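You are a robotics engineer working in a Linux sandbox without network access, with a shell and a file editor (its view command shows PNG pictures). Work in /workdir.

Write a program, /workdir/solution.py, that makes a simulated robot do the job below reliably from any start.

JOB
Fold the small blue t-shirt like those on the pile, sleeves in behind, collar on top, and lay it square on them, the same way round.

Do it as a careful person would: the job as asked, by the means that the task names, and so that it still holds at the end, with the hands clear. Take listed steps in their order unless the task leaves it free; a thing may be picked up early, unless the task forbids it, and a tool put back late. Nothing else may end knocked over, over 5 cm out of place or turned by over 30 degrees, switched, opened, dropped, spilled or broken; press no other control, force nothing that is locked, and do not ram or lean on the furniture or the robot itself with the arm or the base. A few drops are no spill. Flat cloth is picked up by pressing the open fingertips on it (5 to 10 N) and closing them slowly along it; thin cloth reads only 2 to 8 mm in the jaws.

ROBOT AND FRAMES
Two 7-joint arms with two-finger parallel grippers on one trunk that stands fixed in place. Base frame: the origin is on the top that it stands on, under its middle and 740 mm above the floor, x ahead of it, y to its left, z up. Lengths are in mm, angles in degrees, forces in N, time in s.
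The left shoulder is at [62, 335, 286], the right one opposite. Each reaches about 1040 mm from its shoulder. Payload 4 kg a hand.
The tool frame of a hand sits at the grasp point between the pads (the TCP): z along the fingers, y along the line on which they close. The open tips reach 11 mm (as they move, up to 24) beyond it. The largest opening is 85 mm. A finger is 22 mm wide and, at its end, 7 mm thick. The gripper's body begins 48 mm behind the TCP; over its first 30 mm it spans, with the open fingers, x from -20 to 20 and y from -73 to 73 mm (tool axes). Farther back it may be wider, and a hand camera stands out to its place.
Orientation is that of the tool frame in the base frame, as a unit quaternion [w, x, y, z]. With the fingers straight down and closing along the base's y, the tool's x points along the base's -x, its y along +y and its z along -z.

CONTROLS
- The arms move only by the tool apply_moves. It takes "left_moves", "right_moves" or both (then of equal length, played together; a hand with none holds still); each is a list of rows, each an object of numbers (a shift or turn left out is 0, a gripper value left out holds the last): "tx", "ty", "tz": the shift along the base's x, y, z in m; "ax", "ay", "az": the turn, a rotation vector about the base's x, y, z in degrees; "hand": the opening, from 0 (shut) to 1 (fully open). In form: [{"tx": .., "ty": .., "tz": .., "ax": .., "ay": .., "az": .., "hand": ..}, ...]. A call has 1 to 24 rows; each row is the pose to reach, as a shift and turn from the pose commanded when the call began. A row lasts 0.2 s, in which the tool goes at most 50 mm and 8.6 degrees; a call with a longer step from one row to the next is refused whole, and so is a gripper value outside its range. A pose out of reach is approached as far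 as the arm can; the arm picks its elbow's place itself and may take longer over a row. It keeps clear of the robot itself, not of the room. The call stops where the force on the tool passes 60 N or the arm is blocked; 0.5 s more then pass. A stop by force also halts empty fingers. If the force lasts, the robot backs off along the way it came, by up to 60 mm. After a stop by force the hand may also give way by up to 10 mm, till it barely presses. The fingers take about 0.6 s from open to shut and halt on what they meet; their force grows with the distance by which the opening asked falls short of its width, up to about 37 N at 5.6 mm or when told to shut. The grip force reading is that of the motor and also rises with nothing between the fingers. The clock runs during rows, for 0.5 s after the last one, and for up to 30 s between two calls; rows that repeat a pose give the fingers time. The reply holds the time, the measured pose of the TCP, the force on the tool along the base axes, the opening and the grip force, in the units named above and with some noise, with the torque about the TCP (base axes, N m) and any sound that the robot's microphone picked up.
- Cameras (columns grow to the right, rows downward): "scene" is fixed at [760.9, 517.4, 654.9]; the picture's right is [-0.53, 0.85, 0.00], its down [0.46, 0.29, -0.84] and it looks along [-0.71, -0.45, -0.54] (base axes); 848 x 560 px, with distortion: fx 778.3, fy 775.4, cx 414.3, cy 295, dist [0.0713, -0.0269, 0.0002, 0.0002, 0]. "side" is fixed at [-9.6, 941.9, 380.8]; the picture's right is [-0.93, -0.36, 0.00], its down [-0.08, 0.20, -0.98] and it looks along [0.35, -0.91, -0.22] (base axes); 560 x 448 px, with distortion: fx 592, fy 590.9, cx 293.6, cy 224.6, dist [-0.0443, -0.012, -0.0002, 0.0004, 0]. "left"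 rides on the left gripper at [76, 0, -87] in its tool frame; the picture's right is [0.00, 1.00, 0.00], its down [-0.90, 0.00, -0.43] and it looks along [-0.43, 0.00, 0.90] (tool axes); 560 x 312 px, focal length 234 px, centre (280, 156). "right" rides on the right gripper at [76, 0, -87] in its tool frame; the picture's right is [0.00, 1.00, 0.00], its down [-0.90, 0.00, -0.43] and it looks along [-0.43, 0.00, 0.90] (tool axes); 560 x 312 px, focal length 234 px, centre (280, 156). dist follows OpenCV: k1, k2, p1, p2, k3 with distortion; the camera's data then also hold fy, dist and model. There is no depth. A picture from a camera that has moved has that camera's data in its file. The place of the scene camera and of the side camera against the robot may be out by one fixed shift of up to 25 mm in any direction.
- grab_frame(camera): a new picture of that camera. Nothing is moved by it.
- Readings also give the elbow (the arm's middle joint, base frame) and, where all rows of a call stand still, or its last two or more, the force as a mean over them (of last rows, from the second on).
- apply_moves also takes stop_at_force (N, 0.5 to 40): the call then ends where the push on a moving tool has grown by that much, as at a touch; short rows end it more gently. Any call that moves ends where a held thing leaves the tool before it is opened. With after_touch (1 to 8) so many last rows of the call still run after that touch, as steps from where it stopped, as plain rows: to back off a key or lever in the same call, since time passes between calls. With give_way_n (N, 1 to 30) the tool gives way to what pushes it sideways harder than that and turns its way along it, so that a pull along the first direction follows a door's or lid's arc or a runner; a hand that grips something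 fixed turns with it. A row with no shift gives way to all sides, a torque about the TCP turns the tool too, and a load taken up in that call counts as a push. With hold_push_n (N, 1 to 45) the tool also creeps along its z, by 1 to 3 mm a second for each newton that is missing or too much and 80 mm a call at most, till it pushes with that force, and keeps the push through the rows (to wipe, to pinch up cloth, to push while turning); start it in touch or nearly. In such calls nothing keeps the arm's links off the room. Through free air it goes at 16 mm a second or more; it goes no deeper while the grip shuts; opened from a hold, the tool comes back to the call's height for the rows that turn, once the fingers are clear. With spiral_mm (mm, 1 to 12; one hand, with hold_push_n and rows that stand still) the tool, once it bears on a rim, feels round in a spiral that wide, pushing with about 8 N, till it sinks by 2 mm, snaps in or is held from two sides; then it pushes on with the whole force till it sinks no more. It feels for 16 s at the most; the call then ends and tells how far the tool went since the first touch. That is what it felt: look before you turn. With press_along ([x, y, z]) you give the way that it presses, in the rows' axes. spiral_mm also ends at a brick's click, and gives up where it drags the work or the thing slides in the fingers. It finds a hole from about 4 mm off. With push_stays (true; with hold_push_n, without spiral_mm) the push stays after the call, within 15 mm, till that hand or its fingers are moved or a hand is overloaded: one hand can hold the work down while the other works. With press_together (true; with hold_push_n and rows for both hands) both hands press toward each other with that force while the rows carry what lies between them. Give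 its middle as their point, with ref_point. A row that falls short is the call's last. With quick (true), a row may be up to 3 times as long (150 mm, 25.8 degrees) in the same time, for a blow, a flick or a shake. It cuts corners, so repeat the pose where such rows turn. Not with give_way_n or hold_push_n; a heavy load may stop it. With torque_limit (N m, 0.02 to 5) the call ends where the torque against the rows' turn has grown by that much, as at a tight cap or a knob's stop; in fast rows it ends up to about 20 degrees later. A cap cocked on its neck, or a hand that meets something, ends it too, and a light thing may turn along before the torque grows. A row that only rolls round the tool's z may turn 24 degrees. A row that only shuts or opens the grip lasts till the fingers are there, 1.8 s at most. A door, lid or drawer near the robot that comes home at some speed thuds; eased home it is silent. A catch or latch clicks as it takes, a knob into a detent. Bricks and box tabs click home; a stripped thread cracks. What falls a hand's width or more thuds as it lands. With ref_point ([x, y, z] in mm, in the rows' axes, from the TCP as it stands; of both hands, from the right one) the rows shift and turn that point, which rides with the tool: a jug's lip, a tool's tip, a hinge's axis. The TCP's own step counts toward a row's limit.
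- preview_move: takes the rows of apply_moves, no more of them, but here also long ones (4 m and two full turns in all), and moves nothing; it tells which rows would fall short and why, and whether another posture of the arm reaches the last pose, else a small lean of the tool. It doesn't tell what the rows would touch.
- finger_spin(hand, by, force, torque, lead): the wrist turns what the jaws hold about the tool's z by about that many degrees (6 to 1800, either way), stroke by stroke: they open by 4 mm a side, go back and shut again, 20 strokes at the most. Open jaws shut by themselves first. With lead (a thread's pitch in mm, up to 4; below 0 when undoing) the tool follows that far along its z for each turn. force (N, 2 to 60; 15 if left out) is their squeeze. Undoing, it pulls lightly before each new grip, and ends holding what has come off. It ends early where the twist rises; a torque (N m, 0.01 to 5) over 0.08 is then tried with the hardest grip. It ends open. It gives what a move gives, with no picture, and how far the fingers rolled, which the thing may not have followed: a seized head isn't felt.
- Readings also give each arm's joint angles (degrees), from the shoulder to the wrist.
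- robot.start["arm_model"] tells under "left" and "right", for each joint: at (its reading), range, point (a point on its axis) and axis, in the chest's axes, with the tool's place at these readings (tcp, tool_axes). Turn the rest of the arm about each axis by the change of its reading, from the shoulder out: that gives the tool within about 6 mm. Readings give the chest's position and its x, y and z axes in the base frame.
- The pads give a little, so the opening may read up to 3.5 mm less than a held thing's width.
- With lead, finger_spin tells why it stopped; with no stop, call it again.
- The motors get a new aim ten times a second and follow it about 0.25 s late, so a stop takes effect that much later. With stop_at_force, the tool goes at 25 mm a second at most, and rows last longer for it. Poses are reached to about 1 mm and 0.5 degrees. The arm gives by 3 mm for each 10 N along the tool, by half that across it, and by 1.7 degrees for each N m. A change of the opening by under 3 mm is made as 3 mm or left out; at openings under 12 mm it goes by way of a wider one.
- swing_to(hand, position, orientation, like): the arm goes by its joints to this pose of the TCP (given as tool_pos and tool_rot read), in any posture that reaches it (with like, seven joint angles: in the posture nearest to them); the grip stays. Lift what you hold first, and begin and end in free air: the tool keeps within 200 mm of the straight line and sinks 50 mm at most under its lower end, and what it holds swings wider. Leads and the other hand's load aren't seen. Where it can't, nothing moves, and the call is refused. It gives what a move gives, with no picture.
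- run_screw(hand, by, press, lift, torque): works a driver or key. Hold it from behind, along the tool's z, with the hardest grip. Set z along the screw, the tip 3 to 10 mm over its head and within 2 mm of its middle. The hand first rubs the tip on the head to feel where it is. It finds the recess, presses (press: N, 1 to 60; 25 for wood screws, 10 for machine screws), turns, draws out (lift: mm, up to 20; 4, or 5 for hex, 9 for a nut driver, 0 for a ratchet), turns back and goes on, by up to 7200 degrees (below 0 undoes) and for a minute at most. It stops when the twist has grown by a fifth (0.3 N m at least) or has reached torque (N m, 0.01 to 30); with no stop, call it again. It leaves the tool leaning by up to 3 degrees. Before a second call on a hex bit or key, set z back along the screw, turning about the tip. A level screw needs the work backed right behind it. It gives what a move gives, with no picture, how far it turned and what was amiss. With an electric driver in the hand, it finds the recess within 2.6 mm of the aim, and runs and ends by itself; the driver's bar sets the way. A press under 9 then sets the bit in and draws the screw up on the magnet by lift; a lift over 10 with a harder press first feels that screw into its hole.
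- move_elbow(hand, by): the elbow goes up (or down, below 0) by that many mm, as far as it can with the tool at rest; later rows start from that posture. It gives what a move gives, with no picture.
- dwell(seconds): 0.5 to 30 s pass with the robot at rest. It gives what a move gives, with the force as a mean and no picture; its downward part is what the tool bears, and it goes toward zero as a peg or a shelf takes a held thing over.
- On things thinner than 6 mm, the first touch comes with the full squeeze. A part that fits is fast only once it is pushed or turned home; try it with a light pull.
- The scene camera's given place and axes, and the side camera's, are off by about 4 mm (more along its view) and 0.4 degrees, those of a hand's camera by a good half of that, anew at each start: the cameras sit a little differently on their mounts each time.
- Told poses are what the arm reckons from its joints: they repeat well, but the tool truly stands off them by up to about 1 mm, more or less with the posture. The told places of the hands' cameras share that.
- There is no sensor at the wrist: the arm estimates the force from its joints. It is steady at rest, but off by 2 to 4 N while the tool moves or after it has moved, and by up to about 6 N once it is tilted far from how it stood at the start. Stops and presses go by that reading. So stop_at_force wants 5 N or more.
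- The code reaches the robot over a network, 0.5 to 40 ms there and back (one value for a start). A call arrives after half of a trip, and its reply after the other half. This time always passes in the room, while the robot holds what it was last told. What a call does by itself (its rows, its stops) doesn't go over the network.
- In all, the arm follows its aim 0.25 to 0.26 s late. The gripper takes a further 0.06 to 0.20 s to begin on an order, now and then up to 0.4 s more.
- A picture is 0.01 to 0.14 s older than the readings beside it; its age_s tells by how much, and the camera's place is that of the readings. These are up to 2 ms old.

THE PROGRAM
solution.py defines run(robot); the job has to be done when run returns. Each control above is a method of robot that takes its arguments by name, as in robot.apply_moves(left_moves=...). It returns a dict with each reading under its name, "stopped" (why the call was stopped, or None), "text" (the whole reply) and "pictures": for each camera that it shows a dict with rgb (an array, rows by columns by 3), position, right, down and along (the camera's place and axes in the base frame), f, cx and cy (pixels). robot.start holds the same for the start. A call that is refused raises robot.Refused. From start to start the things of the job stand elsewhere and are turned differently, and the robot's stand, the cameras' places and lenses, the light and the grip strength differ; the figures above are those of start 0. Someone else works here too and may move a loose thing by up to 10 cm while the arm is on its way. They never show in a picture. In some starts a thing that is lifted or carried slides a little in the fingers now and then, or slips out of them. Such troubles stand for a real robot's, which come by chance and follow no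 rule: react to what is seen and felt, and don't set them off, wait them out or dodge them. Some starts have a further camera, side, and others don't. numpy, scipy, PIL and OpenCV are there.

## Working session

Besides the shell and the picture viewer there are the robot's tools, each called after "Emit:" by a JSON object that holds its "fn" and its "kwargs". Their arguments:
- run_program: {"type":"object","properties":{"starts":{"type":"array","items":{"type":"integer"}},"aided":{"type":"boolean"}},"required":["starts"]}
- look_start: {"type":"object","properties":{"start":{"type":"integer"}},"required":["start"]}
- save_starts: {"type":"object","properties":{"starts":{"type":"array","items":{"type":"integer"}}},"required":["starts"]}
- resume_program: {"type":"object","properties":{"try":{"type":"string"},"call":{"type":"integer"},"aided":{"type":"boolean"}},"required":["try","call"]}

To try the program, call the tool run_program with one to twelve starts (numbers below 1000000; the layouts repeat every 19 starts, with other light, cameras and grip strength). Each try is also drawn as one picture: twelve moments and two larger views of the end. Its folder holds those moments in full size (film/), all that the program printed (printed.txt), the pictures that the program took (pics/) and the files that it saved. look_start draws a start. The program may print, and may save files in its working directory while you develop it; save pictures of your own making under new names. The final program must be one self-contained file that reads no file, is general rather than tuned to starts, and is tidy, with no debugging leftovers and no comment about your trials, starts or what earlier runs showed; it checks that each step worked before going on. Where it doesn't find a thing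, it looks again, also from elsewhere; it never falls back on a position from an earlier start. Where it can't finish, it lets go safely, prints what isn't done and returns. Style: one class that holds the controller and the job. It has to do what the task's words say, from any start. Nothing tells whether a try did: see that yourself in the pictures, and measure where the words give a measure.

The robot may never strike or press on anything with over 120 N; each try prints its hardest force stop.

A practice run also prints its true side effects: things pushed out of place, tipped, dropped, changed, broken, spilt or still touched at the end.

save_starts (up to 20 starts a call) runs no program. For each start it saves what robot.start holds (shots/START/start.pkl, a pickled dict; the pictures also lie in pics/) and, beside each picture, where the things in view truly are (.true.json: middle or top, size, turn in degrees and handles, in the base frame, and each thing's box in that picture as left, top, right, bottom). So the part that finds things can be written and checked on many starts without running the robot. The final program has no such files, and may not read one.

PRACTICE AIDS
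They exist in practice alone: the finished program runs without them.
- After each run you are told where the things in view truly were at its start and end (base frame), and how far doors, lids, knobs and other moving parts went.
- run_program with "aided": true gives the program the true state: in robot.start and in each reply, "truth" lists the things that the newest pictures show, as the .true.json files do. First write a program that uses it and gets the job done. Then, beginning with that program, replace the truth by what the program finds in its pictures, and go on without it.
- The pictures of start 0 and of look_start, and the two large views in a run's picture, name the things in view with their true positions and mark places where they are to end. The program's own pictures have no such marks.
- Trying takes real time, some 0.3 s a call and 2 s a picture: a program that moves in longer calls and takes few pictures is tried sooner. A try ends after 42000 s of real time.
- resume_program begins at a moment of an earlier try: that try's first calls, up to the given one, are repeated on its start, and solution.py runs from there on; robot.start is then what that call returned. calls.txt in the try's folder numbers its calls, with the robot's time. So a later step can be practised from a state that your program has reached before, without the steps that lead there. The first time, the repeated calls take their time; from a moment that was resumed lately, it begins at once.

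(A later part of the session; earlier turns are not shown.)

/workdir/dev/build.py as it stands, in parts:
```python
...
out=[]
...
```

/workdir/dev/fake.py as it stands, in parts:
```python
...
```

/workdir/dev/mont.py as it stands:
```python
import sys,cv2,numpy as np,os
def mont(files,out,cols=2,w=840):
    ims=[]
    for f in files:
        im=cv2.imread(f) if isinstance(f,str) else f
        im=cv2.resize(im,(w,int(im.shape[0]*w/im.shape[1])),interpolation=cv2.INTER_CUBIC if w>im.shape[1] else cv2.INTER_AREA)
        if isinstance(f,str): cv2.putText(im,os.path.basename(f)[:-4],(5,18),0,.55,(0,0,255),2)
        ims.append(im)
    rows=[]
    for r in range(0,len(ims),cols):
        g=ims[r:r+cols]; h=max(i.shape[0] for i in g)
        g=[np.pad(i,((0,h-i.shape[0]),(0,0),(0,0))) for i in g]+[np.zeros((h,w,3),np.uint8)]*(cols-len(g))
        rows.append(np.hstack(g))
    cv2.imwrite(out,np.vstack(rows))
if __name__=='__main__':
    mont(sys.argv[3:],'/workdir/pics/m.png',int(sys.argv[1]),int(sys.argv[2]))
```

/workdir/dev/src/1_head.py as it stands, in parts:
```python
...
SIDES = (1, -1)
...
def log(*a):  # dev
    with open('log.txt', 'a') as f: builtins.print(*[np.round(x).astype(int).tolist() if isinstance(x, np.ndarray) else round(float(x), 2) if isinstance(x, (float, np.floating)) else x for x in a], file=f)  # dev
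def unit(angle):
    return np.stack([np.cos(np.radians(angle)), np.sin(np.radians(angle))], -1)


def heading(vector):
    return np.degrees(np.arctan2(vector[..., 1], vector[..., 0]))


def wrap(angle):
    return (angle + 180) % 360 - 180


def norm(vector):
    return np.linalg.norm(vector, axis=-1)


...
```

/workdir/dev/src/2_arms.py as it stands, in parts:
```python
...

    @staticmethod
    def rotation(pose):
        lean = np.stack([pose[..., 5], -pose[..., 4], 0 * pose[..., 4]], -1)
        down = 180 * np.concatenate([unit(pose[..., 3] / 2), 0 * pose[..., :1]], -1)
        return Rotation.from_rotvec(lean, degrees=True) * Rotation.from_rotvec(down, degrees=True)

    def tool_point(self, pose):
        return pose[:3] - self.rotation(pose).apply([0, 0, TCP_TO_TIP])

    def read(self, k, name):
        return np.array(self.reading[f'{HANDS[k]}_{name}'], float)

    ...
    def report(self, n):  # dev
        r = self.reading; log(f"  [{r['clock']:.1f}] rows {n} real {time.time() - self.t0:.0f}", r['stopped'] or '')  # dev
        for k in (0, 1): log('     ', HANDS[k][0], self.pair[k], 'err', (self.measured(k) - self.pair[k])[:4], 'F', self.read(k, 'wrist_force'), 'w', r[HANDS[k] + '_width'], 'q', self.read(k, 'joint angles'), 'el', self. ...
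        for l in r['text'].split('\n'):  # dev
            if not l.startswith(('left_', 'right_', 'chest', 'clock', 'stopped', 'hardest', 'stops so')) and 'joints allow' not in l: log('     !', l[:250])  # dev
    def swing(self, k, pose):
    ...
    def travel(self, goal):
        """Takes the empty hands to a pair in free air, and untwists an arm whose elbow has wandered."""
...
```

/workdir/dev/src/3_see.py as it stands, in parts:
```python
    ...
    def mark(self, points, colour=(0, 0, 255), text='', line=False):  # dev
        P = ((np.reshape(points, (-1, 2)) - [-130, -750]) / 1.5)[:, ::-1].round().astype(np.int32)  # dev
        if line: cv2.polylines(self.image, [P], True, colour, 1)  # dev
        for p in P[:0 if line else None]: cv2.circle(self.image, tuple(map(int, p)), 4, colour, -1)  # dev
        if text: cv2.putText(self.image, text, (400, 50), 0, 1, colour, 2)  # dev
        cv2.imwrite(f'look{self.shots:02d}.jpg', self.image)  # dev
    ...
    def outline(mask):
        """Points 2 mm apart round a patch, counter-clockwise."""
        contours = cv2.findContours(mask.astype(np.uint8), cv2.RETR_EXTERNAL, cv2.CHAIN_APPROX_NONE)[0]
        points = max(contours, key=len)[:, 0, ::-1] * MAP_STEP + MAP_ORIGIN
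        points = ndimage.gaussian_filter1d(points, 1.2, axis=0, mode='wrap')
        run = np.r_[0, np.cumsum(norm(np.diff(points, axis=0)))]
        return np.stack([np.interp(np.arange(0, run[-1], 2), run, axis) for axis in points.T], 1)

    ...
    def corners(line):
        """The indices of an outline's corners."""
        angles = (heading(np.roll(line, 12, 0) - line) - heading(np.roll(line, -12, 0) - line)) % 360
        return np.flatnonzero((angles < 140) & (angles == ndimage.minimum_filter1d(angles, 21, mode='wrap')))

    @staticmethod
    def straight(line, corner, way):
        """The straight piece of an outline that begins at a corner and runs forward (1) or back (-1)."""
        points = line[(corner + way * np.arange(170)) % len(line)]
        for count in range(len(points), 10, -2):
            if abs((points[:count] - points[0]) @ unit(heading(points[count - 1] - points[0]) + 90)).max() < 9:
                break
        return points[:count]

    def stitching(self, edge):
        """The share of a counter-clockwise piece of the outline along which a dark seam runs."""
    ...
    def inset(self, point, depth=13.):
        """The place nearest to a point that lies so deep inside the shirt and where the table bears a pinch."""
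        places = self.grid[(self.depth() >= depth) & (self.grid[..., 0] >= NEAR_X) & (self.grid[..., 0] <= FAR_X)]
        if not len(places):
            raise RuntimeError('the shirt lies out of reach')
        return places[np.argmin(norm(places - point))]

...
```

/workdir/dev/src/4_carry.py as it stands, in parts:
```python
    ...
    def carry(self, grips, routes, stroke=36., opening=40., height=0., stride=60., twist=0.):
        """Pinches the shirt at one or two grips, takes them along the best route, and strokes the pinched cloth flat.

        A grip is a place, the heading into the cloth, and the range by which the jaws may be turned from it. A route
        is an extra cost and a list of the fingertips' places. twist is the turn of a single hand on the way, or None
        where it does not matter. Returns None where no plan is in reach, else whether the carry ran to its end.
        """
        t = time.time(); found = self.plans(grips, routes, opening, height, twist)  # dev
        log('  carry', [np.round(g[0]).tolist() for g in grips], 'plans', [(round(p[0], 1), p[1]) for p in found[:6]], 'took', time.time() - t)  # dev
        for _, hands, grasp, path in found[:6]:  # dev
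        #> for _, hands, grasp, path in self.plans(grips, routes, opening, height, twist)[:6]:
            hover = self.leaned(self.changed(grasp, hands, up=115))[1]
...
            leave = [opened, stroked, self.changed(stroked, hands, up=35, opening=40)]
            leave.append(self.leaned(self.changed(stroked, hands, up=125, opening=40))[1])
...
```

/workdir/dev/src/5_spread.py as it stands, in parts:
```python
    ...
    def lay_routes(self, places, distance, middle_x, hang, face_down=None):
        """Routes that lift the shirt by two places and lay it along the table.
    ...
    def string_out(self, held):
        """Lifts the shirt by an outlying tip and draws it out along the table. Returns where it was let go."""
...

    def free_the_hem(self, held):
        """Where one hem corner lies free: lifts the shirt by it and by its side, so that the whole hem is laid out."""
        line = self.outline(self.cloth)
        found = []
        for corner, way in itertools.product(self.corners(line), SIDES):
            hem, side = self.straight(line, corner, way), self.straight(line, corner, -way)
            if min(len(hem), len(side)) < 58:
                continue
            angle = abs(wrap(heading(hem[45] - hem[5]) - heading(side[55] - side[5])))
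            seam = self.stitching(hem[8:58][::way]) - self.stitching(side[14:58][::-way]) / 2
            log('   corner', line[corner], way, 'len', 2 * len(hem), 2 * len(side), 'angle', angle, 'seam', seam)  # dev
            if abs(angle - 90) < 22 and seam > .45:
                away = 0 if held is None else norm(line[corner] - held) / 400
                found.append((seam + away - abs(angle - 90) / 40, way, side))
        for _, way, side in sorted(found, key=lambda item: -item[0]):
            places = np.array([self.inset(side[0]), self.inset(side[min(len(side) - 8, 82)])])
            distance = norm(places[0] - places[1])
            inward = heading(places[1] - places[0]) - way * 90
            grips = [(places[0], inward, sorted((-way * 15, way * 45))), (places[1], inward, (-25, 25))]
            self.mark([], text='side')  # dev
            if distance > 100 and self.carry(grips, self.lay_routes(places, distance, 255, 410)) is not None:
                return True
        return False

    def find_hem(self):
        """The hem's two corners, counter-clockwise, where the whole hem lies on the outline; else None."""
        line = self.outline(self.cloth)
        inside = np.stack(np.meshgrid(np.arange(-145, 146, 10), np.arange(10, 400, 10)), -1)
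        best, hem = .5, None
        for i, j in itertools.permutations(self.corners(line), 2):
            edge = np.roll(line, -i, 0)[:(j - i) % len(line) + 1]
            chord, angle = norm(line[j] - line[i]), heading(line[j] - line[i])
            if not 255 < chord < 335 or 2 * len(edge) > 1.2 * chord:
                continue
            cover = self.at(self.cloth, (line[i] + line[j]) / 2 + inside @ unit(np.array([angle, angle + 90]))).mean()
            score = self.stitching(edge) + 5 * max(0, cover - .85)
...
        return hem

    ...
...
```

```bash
            log('   hem?', line[i], line[j], 'chord', chord, 'cover', cover, 'score', score)  # dev
            if score > best:
                best, hem = score, line[[i, j]]
        return hem

    def fit(self, shape, origin, angle, skip=None):
        """Fits a polygon to the shirt's outline. Returns its origin, the heading of its y, and each edge point's misfit."""
        ends = np.roll(shape, -1, 0)
        points = np.concatenate([np.linspace(a, b, int(norm(b - a) / 8) + 2)[1:-1] for a, b in zip(shape, ends)])
        if skip is not None:
            points = points[~skip(points)]
        depth = ndimage.gaussian_filter(self.depth(), 1)

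        def misfit(pose):
            places = pose[:2] + points @ unit(pose[2] / 3 - np.array([90, 0]))
            return ndimage.map_coordinates(depth, ((places - MAP_ORIGIN) / MAP_STEP).T, order=1, mode='nearest')

        pose = np.r_[origin, 3 * angle]
        for scale in (15, 3):
            pose = pose + least_squares(lambda change: misfit(pose + change), np.zeros(3), loss='cauchy', f_scale=scale).x
        self.mark(pose[:2] + shape @ unit(pose[2] / 3 - np.array([90, 0])), (0, 255, 255), line=True)  # dev
        return pose[:2], pose[2] / 3, misfit(pose)

    def spread(self):
        """Works on the shirt till it lies flat and face down along the table. Returns its hem's middle and its heading."""
        held = None
        for _ in range(8):
            self.look()
            hem = self.find_hem()
            if hem is not None:
                up = heading(hem[1] - hem[0]) + 90
                origin, angle, misfit = self.fit(BODY, hem.mean(0), up, lambda p: (p[:, 1] > ARMPIT - 30) & (abs(p[:, 0]) > 135))
                face_up = self.motif.sum() * MAP_STEP ** 2 > 200
                log('   body', origin, angle, 'misfit', np.percentile(misfit, [0, 5, 25, 50, 75, 95, 100]), 'face up', face_up)  # dev
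                if not face_up and np.percentile(abs(misfit), 95) < 12:
                    return origin, angle
                face_down = up if face_up else up + 180 if np.percentile(abs(misfit), 75) < 15 else None
                places = np.array([self.inset(corner) for corner in hem])
                distance = min(norm(places[0] - places[1]) + 10, 2 * HALF_WIDTH - 28)
                grips = [(places[0], up, (-45, 15)), (places[1], up, (-15, 45))]
                self.mark([], text='hem')  # dev
                if self.lay(grips, self.lay_routes(places, distance, 240, 400, face_down)) is not None:
                    held = None
                    continue
            if self.free_the_hem(held):
                held = self.pair[:, :2].mean(0)
            else:
                held = self.string_out(held)
        raise RuntimeError('the shirt could not be spread out')

E
cat > src/9_job.py <<'E'
    # ------------------------------------------------------------------ the job

    def work(self):
        try:
            for k in (0, 1):
                if abs(self.read(k, 'joint angles')[2]) > 60:
                    self.swing(k, self.pair[k] + [0, 0, 30, 0, 0, 0, 0])
            log('SPREAD', *self.spread())  # dev
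        except (RuntimeError, self.robot.Refused) as trouble:
            print(f'The shirt is not folded on the pile: {trouble}.')
        except Exception: log(traceback.format_exc()); print(traceback.format_exc()[-300:])  # dev


def run(robot):
    ShirtFolder(robot).work()
E
cat > build.py <<'E'
"""build.py [final] [job file]: joins dev/src into solution.py"""
import sys,glob,re
final='final' in sys.argv
files=sorted(glob.glob('/workdir/dev/src/[0-9]_*.py'))
text=''.join(open(f).read() for f in files)
for a in sys.argv[1:]:
    if a.endswith('.py'): text+=open(a).read()
out=[]
for l in text.split('\n'):
    if final:
        if l.rstrip().endswith('# dev'): continue
        l=l.replace('#> ','')
    elif '#> ' in l: continue
    out.append(l)
open('/workdir/solution.py','w').write('\n'.join(out)); compile('\n'.join(out),'solution.py','exec'); print(len(out),'lines')
E
python3 - <<'E'
import re
p='/workdir/dev/src/1_head.py'; s=open(p).read()
s=s.replace("from scipy.spatial import cKDTree\n","from scipy.optimize import least_squares\n"); open(p,'w').write(s)
p='/workdir/dev/src/4_carry.py'; s=open(p).read()
s=s.replace("""            opened = self.changed(path[-1], hands, np.multiply(stroke, .3), opening=22)
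            stroked = self.changed(path[-1], hands, stroke, opening=22)
            stroked = self.leaned(stroked)[1]
""","""            onward = stroke * unit(heading(path[-1][hands] - path[-2][hands]))
            opened = self.changed(path[-1], hands, .3 * onward, opening=22)
            stroked = self.leaned(self.changed(path[-1], hands, onward, opening=22))[1]
""").replace("routes, stroke, opening=40.","routes, stroke=36., opening=40.")
open(p,'w').write(s)
p='/workdir/dev/src/5_spread.py'; s=open(p).read()
s=s.replace("""    def lay(self, grips, routes):
        return self.carry(grips, routes, None)

""","").replace("self.lay(grips","self.carry(grips").replace("routes, (0, 0), height=2","routes, height=2").replace("[260, way * 310, 45], [260, way * 350, 12]","[260, way * 300, 45], [260, way * 340, 10]")
open(p,'w').write(s)
E
python3 build.py
cat > fake.py <<'E'
"""kinematic stand-in: real pictures are replayed, arms tracked by DLS"""
import sys,pickle,numpy as np,os
sys.path.insert(0,'/workdir'); sys.path.insert(0,'/workdir/dev')
import solution as S, kin, geo, core2
from scipy.spatial.transform import Rotation as Rot
np.set_printoptions(suppress=True,linewidth=200,precision=2)
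os.makedirs('/tmp/w',exist_ok=True); os.chdir('/tmp/w')
def show(*a): print(*[np.round(x).astype(int).tolist() if isinstance(x, np.ndarray) else round(float(x), 2) if isinstance(x, (float, np.floating)) else x for x in a])
S.log=show
class R:
    class Refused(Exception): pass
    def __init__(s,n=0):
        s.start=pickle.load(open(f'/workdir/shots/{n}/start.pkl','rb')); s.d=dict(s.start,text=''); s.b=core2.Core(s)
    def set(s,d,h,p,Q,q,i):
        q,e=kin.track(s.b,h,q,p,Q.as_matrix()); x,y,z,w=Q.as_quat()
        if e>2: d['text']+=f' XXX {h} short row {i} {p.round()} {e:.0f} {q.round()}'
        d.update({h+'_tool_pos':p.round(1),h+'_tool_rot':[w,x,y,z],h+'_joint angles':q,h+'_elbow':s.b.chain(h,q)[0][3]})
    def swing_to(s,hand,position,orientation,like):
        s.set(s.d,hand,np.array(position),Rot.from_quat(np.roll(orientation,-1)),like,0); return dict(s.d)
    def preview_move(s,lim=None,**k):
        d=dict(s.d,text='')
        for h in S.HANDS:
            pp=p0=np.array(d[h+'_tool_pos']); Qp=Q0=Rot.from_quat(np.roll(d[h+'_tool_rot'],-1))
            for i,r in enumerate(k.get(h+'_moves',[])):
                p=p0+1000*np.array([r['tx'],r['ty'],r['tz']]); Q=Rot.from_rotvec([r['ax'],r['ay'],r['az']],degrees=True)*Q0
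                if lim: assert np.linalg.norm(p-pp)<=50*lim and np.degrees((Q*Qp.inv()).magnitude())<=8.6*lim,'row too long'
                s.set(d,h,p,Q,d[h+'_joint angles'],i); pp,Qp=p,Q
                if 'hand' in r: d[h+'_width']=max(3,85*r['hand'])
        d['clock']+=.5+.2*max(len(v) for v in k.values() if isinstance(v,list))
        return d
    def apply_moves(s,quick=False,**k):
        s.d=s.preview_move(3 if quick else 1,**k); return dict(s.d)
    def grab_frame(s,camera): return dict(s.d,pictures={camera:geo.load(s.file)})
def make(n=0):
    r=R(n); f=S.ShirtFolder(r); f.still_there=lambda *a:True; return r,f
def see(r,f,files,h=5.):
    ps=[]; keep=f.pair.copy(); f.pair[:,6]=85
    for x in files: r.file=x; ps.append(f.picture(0))
    f.pair=keep; ok=f.map_cloth(ps,h); f.snap(h); return ok
E
cat > /tmp/a.py <<'E'
import sys,glob; sys.path.insert(0,'/workdir/dev')
from fake import *
r,f=make(0); f.travel(S.VIEW)
# calibration against known previews
def gap(l,rr):
    b=r.b; out=[]
    for k,(h,p) in enumerate((('left',l),('right',rr))):
        s=b.pose(h,p,0,w=40); s[:3]+=24*b.rotation(s).apply([0,0,1]); out.append(f.arm(k,s[None])[0][0])
    return round((S.cdist(*out)-S.RADII-S.RADII[:,None]).min())
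for d in(200,170,140): print(d,[gap([250-d/2,y,30],[250+d/2,y,30]) for y in(0,-200,130,160,200)])
print('y110',gap([300,55,30],[300,-55,30]),'hi',[gap([125,-260,420],[125+d,-260,420]) for d in(245,257)])
for s in (0,3,9,16,17):
    print('start',s); see(r,f,[sorted(glob.glob(f'/workdir/runs/005_start{s}/pics/*left.png'))[3]])
    f.report=lambda n: print('   ',n,r.d['text']) if r.d['text'] else None
    print(f.find_hem()); print(f.free_the_hem(None) or f.string_out(np.array([270,-370]))); f.travel(S.VIEW)
E
python3 /tmp/a.py
```

```text
686 lines
  [2.5] rows 10 real 0 
      l [225, 150, 262, 0, 18, 0, 85] err [0, 0, 0, 0] F [0, 0, 0] w 85.0 q [66, -14, -3, 125, 18, 63, -77] el [24, 426, 694]
      r [225, -150, 262, 0, 18, 0, 85] err [0, 0, 0, 0] F [0, 0, 0] w 85.0 q [64, -14, -5, 125, 18, 63, -76] el [20, -424, 694]
     ! 
200 [38, 16, 35, 30, -3]
170 [9, 9, 7, 7, -18]
140 [-18, -18, -18, -16, -33]
y110 -8 hi [-3, -1]
start 0
LOOK 1 area 65924 motif 0 clock 2.5
None
   corner [299, 83] 1 len 120 220 angle 104.26 seam 0.46
   corner [299, 83] -1 len 220 120 angle 100.96 seam 0.03
  carry [[288.0, 74.0], [300.0, -80.0]] plans [(np.float64(3.8), [0, 1]), (np.float64(3.9), [0, 1]), (np.float64(4.1), [0, 1]), (np.float64(4.2), [0, 1]), (np.float64(6.4), [0, 1]), (np.float64(6.6), [0, 1])] took 6.08
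True
start 3
LOOK 2 area 59916 motif 0 clock 16.8
   hem? [303, -329] [373, -37] chord 299.69 cover 0.36 score 0.27
None
   corner [373, -37] 1 len 172 208 angle 125.12 seam 0.99
   corner [373, -37] -1 len 208 172 angle 123.37 seam -0.44
   corner [134, -2] 1 len 308 140 angle 116.56 seam -0.19
   corner [134, -2] -1 len 140 308 angle 115.75 seam 0.38
  carry [[278.0, 86.0]] plans [(np.float64(0.1), [0]), (np.float64(0.1), [0]), (np.float64(0.3), [1]), (np.float64(0.3), [1]), (np.float64(0.6), [1]), (np.float64(0.6), [1])] took 0.85
[ 260. -376.]
start 9
LOOK 3 area 57680 motif 0 clock 32.5
   hem? [284, -357] [358, -32] chord 333.44 cover 0.35 score 0.36
   hem? [308, -310] [358, -32] chord 282.39 cover 0.38 score 0.24
None
   corner [358, -32] 1 len 164 276 angle 125.74 seam 1.0
   corner [358, -32] -1 len 276 164 angle 126.09 seam -0.5
   corner [261, 90] 1 len 168 164 angle 96.49 seam -0.5
   corner [261, 90] -1 len 164 168 angle 96.26 seam 0.99
   corner [127, -13] 1 len 288 172 angle 110.39 seam 0.11
   corner [127, -13] -1 len 172 288 angle 107.94 seam -0.08
  carry [[258.0, 74.0], [150.0, -8.0]] plans [(np.float64(2.7), [0, 1]), (np.float64(3.1), [1, 0]), (np.float64(3.1), [0, 1]), (np.float64(3.5), [1, 0]), (np.float64(4.9), [0, 1]), (np.float64(4.9), [1, 0])] took 5.64
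True
start 16
LOOK 4 area 55532 motif 0 clock 48.8
   hem? [308, -303] [362, 1] chord 309.26 cover 0.36 score 0.18
None
   corner [362, 1] 1 len 136 300 angle 125.26 seam 0.95
   corner [362, 1] -1 len 300 136 angle 125.31 seam -0.42
   corner [287, 102] 1 len 176 136 angle 95.3 seam -0.46
   corner [287, 102] -1 len 136 176 angle 94.83 seam 0.98
   corner [146, 1] 1 len 280 176 angle 112.83 seam 0.0
   corner [146, 1] -1 len 176 280 angle 111.9 seam 0.18
  carry [[282.0, 86.0], [164.0, 2.0]] plans [(np.float64(1.4), [0, 1]), (np.float64(1.7), [1, 0]), (np.float64(1.8), [0, 1]), (np.float64(2.0), [1, 0]), (np.float64(3.3), [0, 1]), (np.float64(3.6), [1, 0])] took 5.66
True
start 17
LOOK 5 area 60960 motif 0 clock 65.8
   hem? [267, -383] [376, -68] chord 333.94 cover 0.34 score 0.46
   hem? [300, -366] [376, -68] chord 307.58 cover 0.36 score 0.4
   hem? [304, -340] [376, -68] chord 282.01 cover 0.38 score 0.34
None
   corner [376, -68] 1 len 188 168 angle 126.36 seam 1.0
   corner [376, -68] -1 len 168 188 angle 124.27 seam -0.5
   corner [133, -12] 1 len 340 152 angle 112.81 seam 0.06
   corner [133, -12] -1 len 152 340 angle 112.13 seam -0.01
  carry [[272.0, 74.0]] plans [(np.float64(0.1), [0]), (np.float64(0.1), [0]), (np.float64(0.3), [1]), (np.float64(0.3), [1]), (np.float64(0.6), [1]), (np.float64(0.6), [1])] took 0.86
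[ 260. -376.]
```

```bash
cd /workdir/dev; cat > ed.py <<'E'
def sub(name,*pairs):
    import glob
    p=glob.glob(f'/workdir/dev/src/{name}*')[0]; s=open(p).read()
    for a,b in zip(pairs[::2],pairs[1::2]):
        assert s.count(a)==1,(s.count(a),a); s=s.replace(a,b)
    open(p,'w').write(s)
def func(name,fn,new):
    """replace method fn (with its decorator) by new text"""
    import glob,re
    p=glob.glob(f'/workdir/dev/src/{name}*')[0]; s=open(p).read()
    m=re.search(r'(    @staticmethod\n)?    def '+fn+r'\(.*?(?=^    (?:def |@|# ---)|^def |\Z)',s,re.S|re.M); assert m,fn
    open(p,'w').write(s[:m.start()]+(new.strip('\n')+'\n\n' if new else '')+s[m.end():])
E
python3 - <<'E'
from ed import *
func('3','straight','''
    @staticmethod
    def straight(line, corner, way):
        """The heading and length of the edge that begins at an outline's corner and runs forward (1) or back (-1)."""
        points = line[(corner + way * np.arange(110)) % len(line)] - line[(corner + 5 * way) % len(line)]
        angles = heading(points[25]) + np.arange(-20, 21)
        angle = angles[np.argmax(np.exp(-(points @ unit(angles + 90).T / 4) ** 2).sum(0))]
        inward = points @ unit(angle + way * 90)
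        end = 5 + np.argmax(np.r_[(inward[5:] > 9) | (inward[5:] < -22), True])
        return angle, (points[end - 1] - points[0]) @ unit(angle)
''')
func('5','free_the_hem','''
    def free_the_hem(self, held):
        """Where one hem corner lies free: lifts the shirt by it and by its side, so that the whole hem is laid out."""
        line = self.outline(self.cloth)
        found = []
        for corner, way in itertools.product(self.corners(line), SIDES):
            (hem, hem_length), (side, length) = self.straight(line, corner, way), self.straight(line, corner, -way)
            skew = abs(abs(wrap(hem - side)) - 90)
            if min(hem_length, length) < 115 or skew > 20:
                continue
            seam, other = (self.stitching(line[(corner + w * np.arange(12, 56)[::w]) % len(line)]) for w in (way, -way))
            log('   corner', line[corner], way, 'len', hem_length, length, 'skew', skew, 'seam', seam, other)  # dev
            if seam - other / 2 > .45:
                away = 0 if held is None else norm(line[corner] - held) / 400
                found.append((skew / 40 - seam - away, corner, way, side, length))
        for _, corner, way, side, length in sorted(found):
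            inward = side - way * 90
            places = np.array([self.inset(line[corner]),
                               self.inset(line[corner] + min(length - 20, 165) * unit(side) + 13 * unit(inward))])
            grips = [(places[0], inward, sorted((-way * 15, way * 45))), (places[1], inward, (-25, 25))]
            self.mark([], text='side')  # dev
            if self.carry(grips, self.lay_routes(places, norm(places[0] - places[1]), 255, 410)) is not None:
                return True
        return False
''')
sub('5','best, hem = .5, None','best, hem = .6, None')
sub('4','[(round(p[0], 1), p[1])','[(round(float(p[0]), 1), p[1])')
sub('2',"if not l.startswith(","if l and not l.startswith(")
E
python3 build.py; cat > /tmp/a.py <<'E'
import sys,glob; sys.path.insert(0,'/workdir/dev')
from fake import *
r,f=make(0); f.report=lambda n: print('   ',n,r.d['text']) if r.d['text'] else None
f.travel(S.VIEW)
for s in (3,17):
    print('start',s); see(r,f,[sorted(glob.glob(f'/workdir/runs/005_start{s}/pics/*left.png'))[3]])
    print(f.find_hem()); print(f.free_the_hem(None) or f.string_out(np.array([270,-370]))); f.travel(S.VIEW)
for s in (0,1,2,5,13,14,15):
    print('start',s,see(r,f,sorted(glob.glob(f'/workdir/runs/006_start{s}/pics/00[1-3]*t.png')))); print(f.string_out(None)); f.travel(S.VIEW)
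f.look=lambda: see(r,f,['/workdir/runs/005_start17/pics/053_right.png']) if f.shots<10 else 1/0
try: f.spread()
except ZeroDivisionError: pass
print(f.pair)
E
python3 /tmp/a.py; cd /workdir; python3 dev/mont.py 3 600 /tmp/w/look0[3-9].jpg /tmp/w/look10.jpg /tmp/w/look01.jpg
```

```text
687 lines
start 3
LOOK 1 area 59916 motif 0 clock 2.5
   hem? [303, -329] [373, -37] chord 299.69 cover 0.36 score 0.27
None
   corner [280, 100] 1 len 183.49 166.32 skew 0.73 seam 0.66 1.0
   corner [280, 100] -1 len 166.32 183.49 skew 0.73 seam 1.0 0.66
   corner [134, -2] 1 len 217.48 179.3 skew 14.63 seam 0.0 0.39
   corner [134, -2] -1 len 179.3 217.48 skew 14.63 seam 0.39 0.0
  carry [[278.0, 84.0], [154.0, -6.0]] plans [(1.4, [0, 1]), (1.7, [0, 1]), (1.8, [1, 0]), (2.1, [1, 0]), (2.6, [0, 1]), (2.7, [1, 0])] took 5.46
True
start 17
LOOK 2 area 60960 motif 0 clock 19.5
   hem? [267, -383] [376, -68] chord 333.94 cover 0.34 score 0.46
   hem? [300, -366] [376, -68] chord 307.58 cover 0.36 score 0.4
   hem? [304, -340] [376, -68] chord 282.01 cover 0.38 score 0.34
None
   corner [276, 87] 1 len 179.49 174.77 skew 0.65 seam 0.0 1.0
   corner [276, 87] -1 len 174.77 179.49 skew 0.65 seam 1.0 0.0
  carry [[272.0, 70.0], [154.0, -18.0]] plans [(1.3, [0, 1]), (1.5, [1, 0]), (1.7, [0, 1]), (1.9, [1, 0]), (3.0, [0, 1]), (3.3, [1, 0])] took 5.43
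True
LOOK 3 area 35716 motif 0 clock 36.1
start 0 True
  carry [[146.0, 314.0]] plans [(9.0, [1]), (9.0, [1])] took 0.25
[260. 376.]
LOOK 4 area 36996 motif 0 clock 51.4
start 1 True
  carry [[70.0, 252.0]] plans [(11.1, [1]), (11.1, [1])] took 0.21
[260. 376.]
LOOK 5 area 35532 motif 0 clock 69.1
start 2 True
  carry [[90.0, -230.0]] plans [(2.9, [0]), (3.0, [0]), (3.1, [0]), (3.1, [0]), (9.2, [1]), (9.6, [1])] took 0.89
[ 260. -376.]
LOOK 6 area 36460 motif 0 clock 84.8
start 5 True
  carry [[178.0, -272.0]] plans [(0.4, [0]), (0.4, [0]), (2.7, [0]), (2.7, [0]), (5.9, [1]), (6.3, [1])] took 0.66
[260. 376.]
LOOK 7 area 35512 motif 0 clock 97.3
start 13 True
  carry [[66.0, 232.0]] plans [(3.4, [1]), (3.7, [1]), (9.6, [0]), (9.8, [1]), (9.8, [1]), (9.9, [0])] took 0.64
[260. 376.]
LOOK 8 area 34352 motif 0 clock 114.2
start 14 True
  carry [[202.0, -260.0]] plans [(0.2, [0]), (0.5, [0]), (0.9, [0]), (0.9, [0]), (3.4, [1]), (3.7, [1])] took 0.75
[ 260. -376.]
LOOK 9 area 37184 motif 0 clock 129.9
start 15 True
  carry [[44.0, 220.0]] plans [(1.2, [1]), (1.4, [1]), (3.4, [1]), (3.4, [1]), (8.9, [0]), (9.4, [0])] took 0.63
[260. 376.]
LOOK 10 area 115308 motif 1232 clock 146.4
   hem? [386, 201] [115, 156] chord 274.68 cover 0.83 score 0.81
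   body [231, 209] -87.78 misfit [-55, -42, -7, -1, 1, 2, 4] face up True
  carry [[374.0, 192.0], [148.0, 146.0]] plans [(0.6, [0, 1]), (0.9, [0, 1]), (2.5, [0, 1]), (2.7, [0, 1]), (3.9, [1, 0]), (3.9, [1, 0])] took 5.47
[[ 360.32 -191.    130.67   -2.16    0.04   -0.04   40.  ]
 [ 119.68 -191.    132.13   -2.16   -5.    -18.26   40.  ]]
```

View /workdir/pics/m.png

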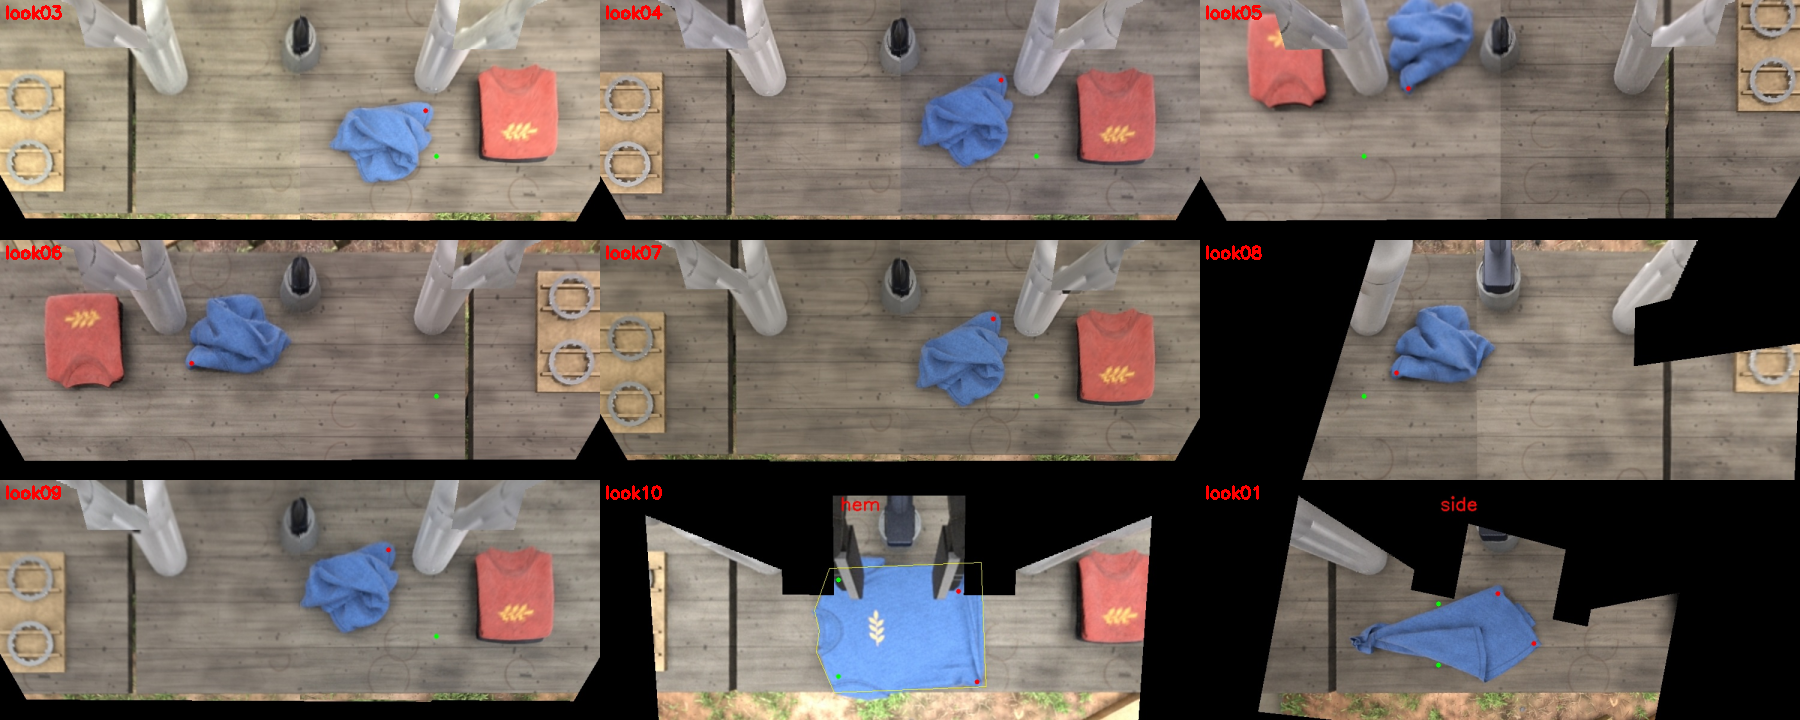

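Emit:
{"fn": "run_program", "kwargs": {"starts": [0,1,2,3,5,7,8,11,14,16], "aided": true}}

```text
start 0: the program ran to its end; ended at 202 s after 109 calls; force stops 0; side effects: none; picture: runs/007_start0/film.png
truly, at the start (base frame, mm): small blue t-shirt middle [222.0, 213.0, 26.0], its own corners (two of the hem, then the upper outer ends) [[206.0, 223.0, 1.0], [229.0, 160.0, 1.0], [244.0, 121.0, 5.0], [170.0, 297.0, 1.0]], the middle of its top edge [202.0, 100.0, 1.0], 24% lying open; folded old t-shirt middle [164.0, 520.0, 31.0], turned 91.0 degrees; folded old t-shirt middle [165.0, 528.0, 10.0], turned 89.0 degrees
truly, at the end (base frame, mm): small blue t-shirt middle [254.0, -5.0, 3.0], its own corners (two of the hem, then the upper outer ends) [[313.0, 219.0, 2.0], [83.0, 138.0, 2.0], [137.0, -164.0, 13.0], [397.0, 20.0, 20.0]], the middle of its top edge [325.0, -186.0, 2.0], 85% lying open
The shirt is not folded on the pile: the shirt could not be spread out.

start 1: the program ran to its end; ended at 205 s after 108 calls; force stops 0; side effects: old tee is still touched; picture: runs/007_start1/film.png
truly, at the start (base frame, mm): small blue t-shirt middle [170.0, 176.0, 26.0], its own corners (two of the hem, then the upper outer ends) [[151.0, 180.0, 1.0], [193.0, 128.0, 1.0], [220.0, 95.0, 5.0], [94.0, 239.0, 1.0]], the middle of its top edge [186.0, 62.0, 1.0], 24% lying open; folded old t-shirt middle [164.0, 520.0, 31.0], turned 91.0 degrees; folded old t-shirt middle [165.0, 528.0, 10.0], turned 89.0 degrees
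truly, at the end (base frame, mm): small blue t-shirt middle [212.0, -31.0, 8.0], its own corners (two of the hem, then the upper outer ends) [[366.0, -176.0, 24.0], [151.0, -200.0, 29.0], [62.0, 74.0, 22.0], [407.0, 99.0, 17.0]], the middle of its top edge [168.0, 156.0, 2.0], 72% lying open
The shirt is not folded on the pile: the shirt could not be spread out.

start 2: the program ran to its end; ended at 221 s after 119 calls; force stops 0; side effects: none; picture: runs/007_start2/film.png
truly, at the start (base frame, mm): small blue t-shirt middle [-19.0, -183.0, 26.0], its own corners (two of the hem, then the upper outer ends) [[0.0, -183.0, 1.0], [-53.0, -142.0, 1.0], [-87.0, -117.0, 5.0], [70.0, -226.0, 1.0]], the middle of its top edge [-63.0, -77.0, 1.0], 24% lying open; folded old t-shirt middle [36.0, -520.0, 31.0], turned -89.0 degrees; folded old t-shirt middle [35.0, -528.0, 10.0], turned -91.0 degrees
truly, at the end (base frame, mm): small blue t-shirt middle [247.0, -38.0, 4.0], its own corners (two of the hem, then the upper outer ends) [[97.0, 188.0, 2.0], [385.0, 190.0, 15.0], [423.0, -175.0, 15.0], [127.0, -134.0, 1.0]], the middle of its top edge [249.0, -235.0, 2.0], 90% lying open
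The shirt is not folded on the pile: the shirt could not be spread out.

start 3: the program ran to its end; ended at 192 s after 103 calls; force stops 0; side effects: none; picture: runs/007_start3/film.png
truly, at the start (base frame, mm): small blue t-shirt middle [250.0, 113.0, 26.0], its own corners (two of the hem, then the upper outer ends) [[234.0, 124.0, 1.0], [253.0, 60.0, 1.0], [266.0, 20.0, 5.0], [204.0, 201.0, 1.0]], the middle of its top edge [222.0, 2.0, 1.0], 24% lying open; folded old t-shirt middle [164.0, 520.0, 31.0], turned 91.0 degrees; folded old t-shirt middle [164.0, 528.0, 10.0], turned 89.0 degrees
truly, at the end (base frame, mm): small blue t-shirt middle [246.0, 102.0, 14.0], its own corners (two of the hem, then the upper outer ends) [[284.0, 147.0, 2.0], [224.0, -76.0, 3.0], [290.0, -101.0, 10.0], [273.0, 361.0, 1.0]], the middle of its top edge [314.0, 117.0, 20.0], 42% lying open; folded old t-shirt middle [164.0, 520.0, 31.0], turned 91.0 degrees; folded old t-shirt middle [164.0, 528.0, 10.0], turned 89.0 degrees
The shirt is not folded on the pile: the shirt could not be spread out.

start 5: the program ran to its end; ended at 146 s after 78 calls; force stops 0; side effects: none; picture: runs/007_start5/film.png
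truly, at the start (base frame, mm): small blue t-shirt middle [124.0, -164.0, 26.0], its own corners (two of the hem, then the upper outer ends) [[139.0, -176.0, 1.0], [122.0, -111.0, 1.0], [110.0, -70.0, 5.0], [168.0, -253.0, 1.0]], the middle of its top edge [154.0, -54.0, 1.0], 24% lying open; folded old t-shirt middle [136.0, -520.0, 31.0], turned -89.0 degrees; folded old t-shirt middle [135.0, -528.0, 10.0], turned -91.0 degrees
truly, at the end (base frame, mm): small blue t-shirt middle [230.0, -34.0, 6.0], its own corners (two of the hem, then the upper outer ends) [[101.0, 200.0, 20.0], [394.0, 177.0, 2.0], [370.0, -142.0, 1.0], [103.0, -124.0, 22.0]], the middle of its top edge [216.0, -233.0, 3.0], 87% lying open

start 7: the program ran to its end; ended at 208 s after 127 calls; force stops 0; side effects: none; picture: runs/007_start7/film.png
truly, at the start (base frame, mm): small blue t-shirt middle [202.0, 132.0, 26.0], its own corners (two of the hem, then the upper outer ends) [[185.0, 140.0, 1.0], [212.0, 79.0, 1.0], [230.0, 41.0, 5.0], [144.0, 212.0, 1.0]], the middle of its top edge [189.0, 18.0, 1.0], 24% lying open; folded old t-shirt middle [214.0, 520.0, 31.0], turned 91.0 degrees; folded old t-shirt middle [215.0, 528.0, 10.0], turned 89.0 degrees
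truly, at the end (base frame, mm): small blue t-shirt middle [253.0, 7.0, 7.0], its own corners (two of the hem, then the upper outer ends) [[105.0, -176.0, 19.0], [112.0, 108.0, 14.0], [283.0, 204.0, 1.0], [346.0, -174.0, 9.0]], the middle of its top edge [419.0, 51.0, 2.0], 78% lying open
The shirt is not folded on the pile: the shirt could not be spread out.

start 8: the program ran to its end; ended at 192 s after 97 calls; force stops 1, the hardest at 70 N; side effects: none; picture: runs/007_start8/film.png
truly, at the start (base frame, mm): small blue t-shirt middle [259.0, 125.0, 26.0], its own corners (two of the hem, then the upper outer ends) [[241.0, 130.0, 1.0], [281.0, 76.0, 1.0], [306.0, 43.0, 5.0], [186.0, 191.0, 1.0]], the middle of its top edge [272.0, 11.0, 1.0], 24% lying open; folded old t-shirt middle [164.0, 520.0, 31.0], turned 91.0 degrees; folded old t-shirt middle [165.0, 528.0, 10.0], turned 89.0 degrees
truly, at the end (base frame, mm): small blue t-shirt middle [236.0, 80.0, 11.0], its own corners (two of the hem, then the upper outer ends) [[145.0, -24.0, 1.0], [234.0, -83.0, 2.0], [424.0, 108.0, -13.0], [251.0, 183.0, 1.0]], the middle of its top edge [369.0, 79.0, 11.0], 41% lying open; folded old t-shirt middle [164.0, 520.0, 31.0], turned 91.0 degrees; folded old t-shirt middle [165.0, 528.0, 10.0], turned 89.0 degrees
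The shirt is not folded on the pile: the shirt could not be spread out.

start 11: the program ran to its end; ended at 228 s after 121 calls; force stops 0; side effects: none; picture: runs/007_start11/film.png
truly, at the start (base frame, mm): small blue t-shirt middle [184.0, 102.0, 26.0], its own corners (two of the hem, then the upper outer ends) [[165.0, 103.0, 1.0], [215.0, 59.0, 1.0], [247.0, 31.0, 5.0], [99.0, 152.0, 1.0]], the middle of its top edge [219.0, -7.0, 1.0], 24% lying open; folded old t-shirt middle [164.0, 520.0, 31.0], turned 91.0 degrees; folded old t-shirt middle [164.0, 528.0, 10.0], turned 89.0 degrees
truly, at the end (base frame, mm): small blue t-shirt middle [247.0, -43.0, 1.0], its own corners (two of the hem, then the upper outer ends) [[89.0, 178.0, 9.0], [380.0, 184.0, 6.0], [417.0, -145.0, -80.0], [63.0, -142.0, 1.0]], the middle of its top edge [256.0, -241.0, 2.0], 91% lying open; folded old t-shirt middle [164.0, 520.0, 31.0], turned 91.0 degrees; folded old t-shirt middle [164.0, 528.0, 10.0], turned 89.0 degrees
The shirt is not folded on the pile: the shirt could not be spread out.

start 14: the program ran to its end; ended at 117 s after 62 calls; force stops 0; side effects: none; picture: runs/007_start14/film.png
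truly, at the start (base frame, mm): small blue t-shirt middle [144.0, -153.0, 26.0], its own corners (two of the hem, then the upper outer ends) [[159.0, -165.0, 1.0], [142.0, -100.0, 1.0], [130.0, -60.0, 5.0], [188.0, -242.0, 1.0]], the middle of its top edge [174.0, -42.0, 1.0], 24% lying open; folded old t-shirt middle [136.0, -520.0, 31.0], turned -89.0 degrees; folded old t-shirt middle [135.0, -528.0, 10.0], turned -91.0 degrees
truly, at the end (base frame, mm): small blue t-shirt middle [245.0, 31.0, 5.0], its own corners (two of the hem, then the upper outer ends) [[385.0, -195.0, 13.0], [95.0, -173.0, 2.0], [55.0, 162.0, 12.0], [374.0, 162.0, 14.0]], the middle of its top edge [251.0, 229.0, 2.0], 90% lying open

start 16: the program ran to its end; ended at 173 s after 99 calls; force stops 0; side effects: none; picture: runs/007_start16/film.png
truly, at the start (base frame, mm): small blue t-shirt middle [300.0, 199.0, 26.0], its own corners (two of the hem, then the upper outer ends) [[283.0, 206.0, 1.0], [313.0, 147.0, 1.0], [332.0, 109.0, 5.0], [239.0, 276.0, 1.0]], the middle of its top edge [293.0, 84.0, 1.0], 24% lying open; folded old t-shirt middle [214.0, 520.0, 31.0], turned 91.0 degrees; folded old t-shirt middle [215.0, 528.0, 10.0], turned 89.0 degrees
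truly, at the end (base frame, mm): small blue t-shirt middle [270.0, -108.0, 13.0], its own corners (two of the hem, then the upper outer ends) [[254.0, 120.0, 4.0], [221.0, -19.0, 25.0], [233.0, -366.0, 18.0], [287.0, 77.0, 16.0]], the middle of its top edge [210.0, -168.0, 8.0], 39% lying open; steel plate middle [330.0, -665.0, 18.0], turned 125.0 degrees; steel plate middle [170.0, -665.0, 18.0], turned 111.0 degrees; right plate rest middle [250.0, -740.0, 9.0], turned 90.0 degrees
The shirt is not folded on the pile: the shirt could not be spread out.
```

```bash
cd /workdir; cat > dev/sheet.py <<'E'
"""sheet.py run [starts,comma] [width] [first] [count]: one row of looks per start"""
import sys,glob,cv2,numpy as np
run=sys.argv[1]; ds=sorted(glob.glob(f'/workdir/runs/{run}_*'),key=lambda d:int(d.split('start')[-1].split('_')[0]))
if len(sys.argv)>2 and sys.argv[2]!='all': ds=[d for d in ds if d.split('start')[-1] in sys.argv[2].split(',')]
w=int(sys.argv[3]) if len(sys.argv)>3 else 240
a=int(sys.argv[4]) if len(sys.argv)>4 else 0; n=int(sys.argv[5]) if len(sys.argv)>5 else 99
cols=1960//w; rows=[]; flat=[]
for d in ds:
    ims=[]
    for f in sorted(glob.glob(d+'/**/look*.jpg',recursive=True))[a:][:n]:
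        im=cv2.imread(f)[70:385,230:770]; im=cv2.resize(im,(w,w*315//540),interpolation=cv2.INTER_AREA if w<540 else cv2.INTER_CUBIC)
        cv2.putText(im,d.split('start')[-1]+':'+f[-6:-4],(2,14),0,.5,(0,0,255),2); ims.append(im)
    flat+=ims if n<cols else ims+[np.zeros_like(ims[0])]*(-len(ims)%cols)
flat+=[np.zeros_like(flat[0])]*(-len(flat)%cols)
cv2.imwrite('/workdir/pics/m.png',np.vstack([np.hstack(flat[i:i+cols]) for i in range(0,len(flat),cols)]))
E
ls runs/007_start0 | head -20 | tr '\n' ' '; python3 dev/sheet.py 007
```

```text
calls.txt film film.png log.txt look01.jpg look02.jpg look03.jpg look04.jpg look05.jpg look06.jpg look07.jpg look08.jpg pics printed.txt solution.py 
```

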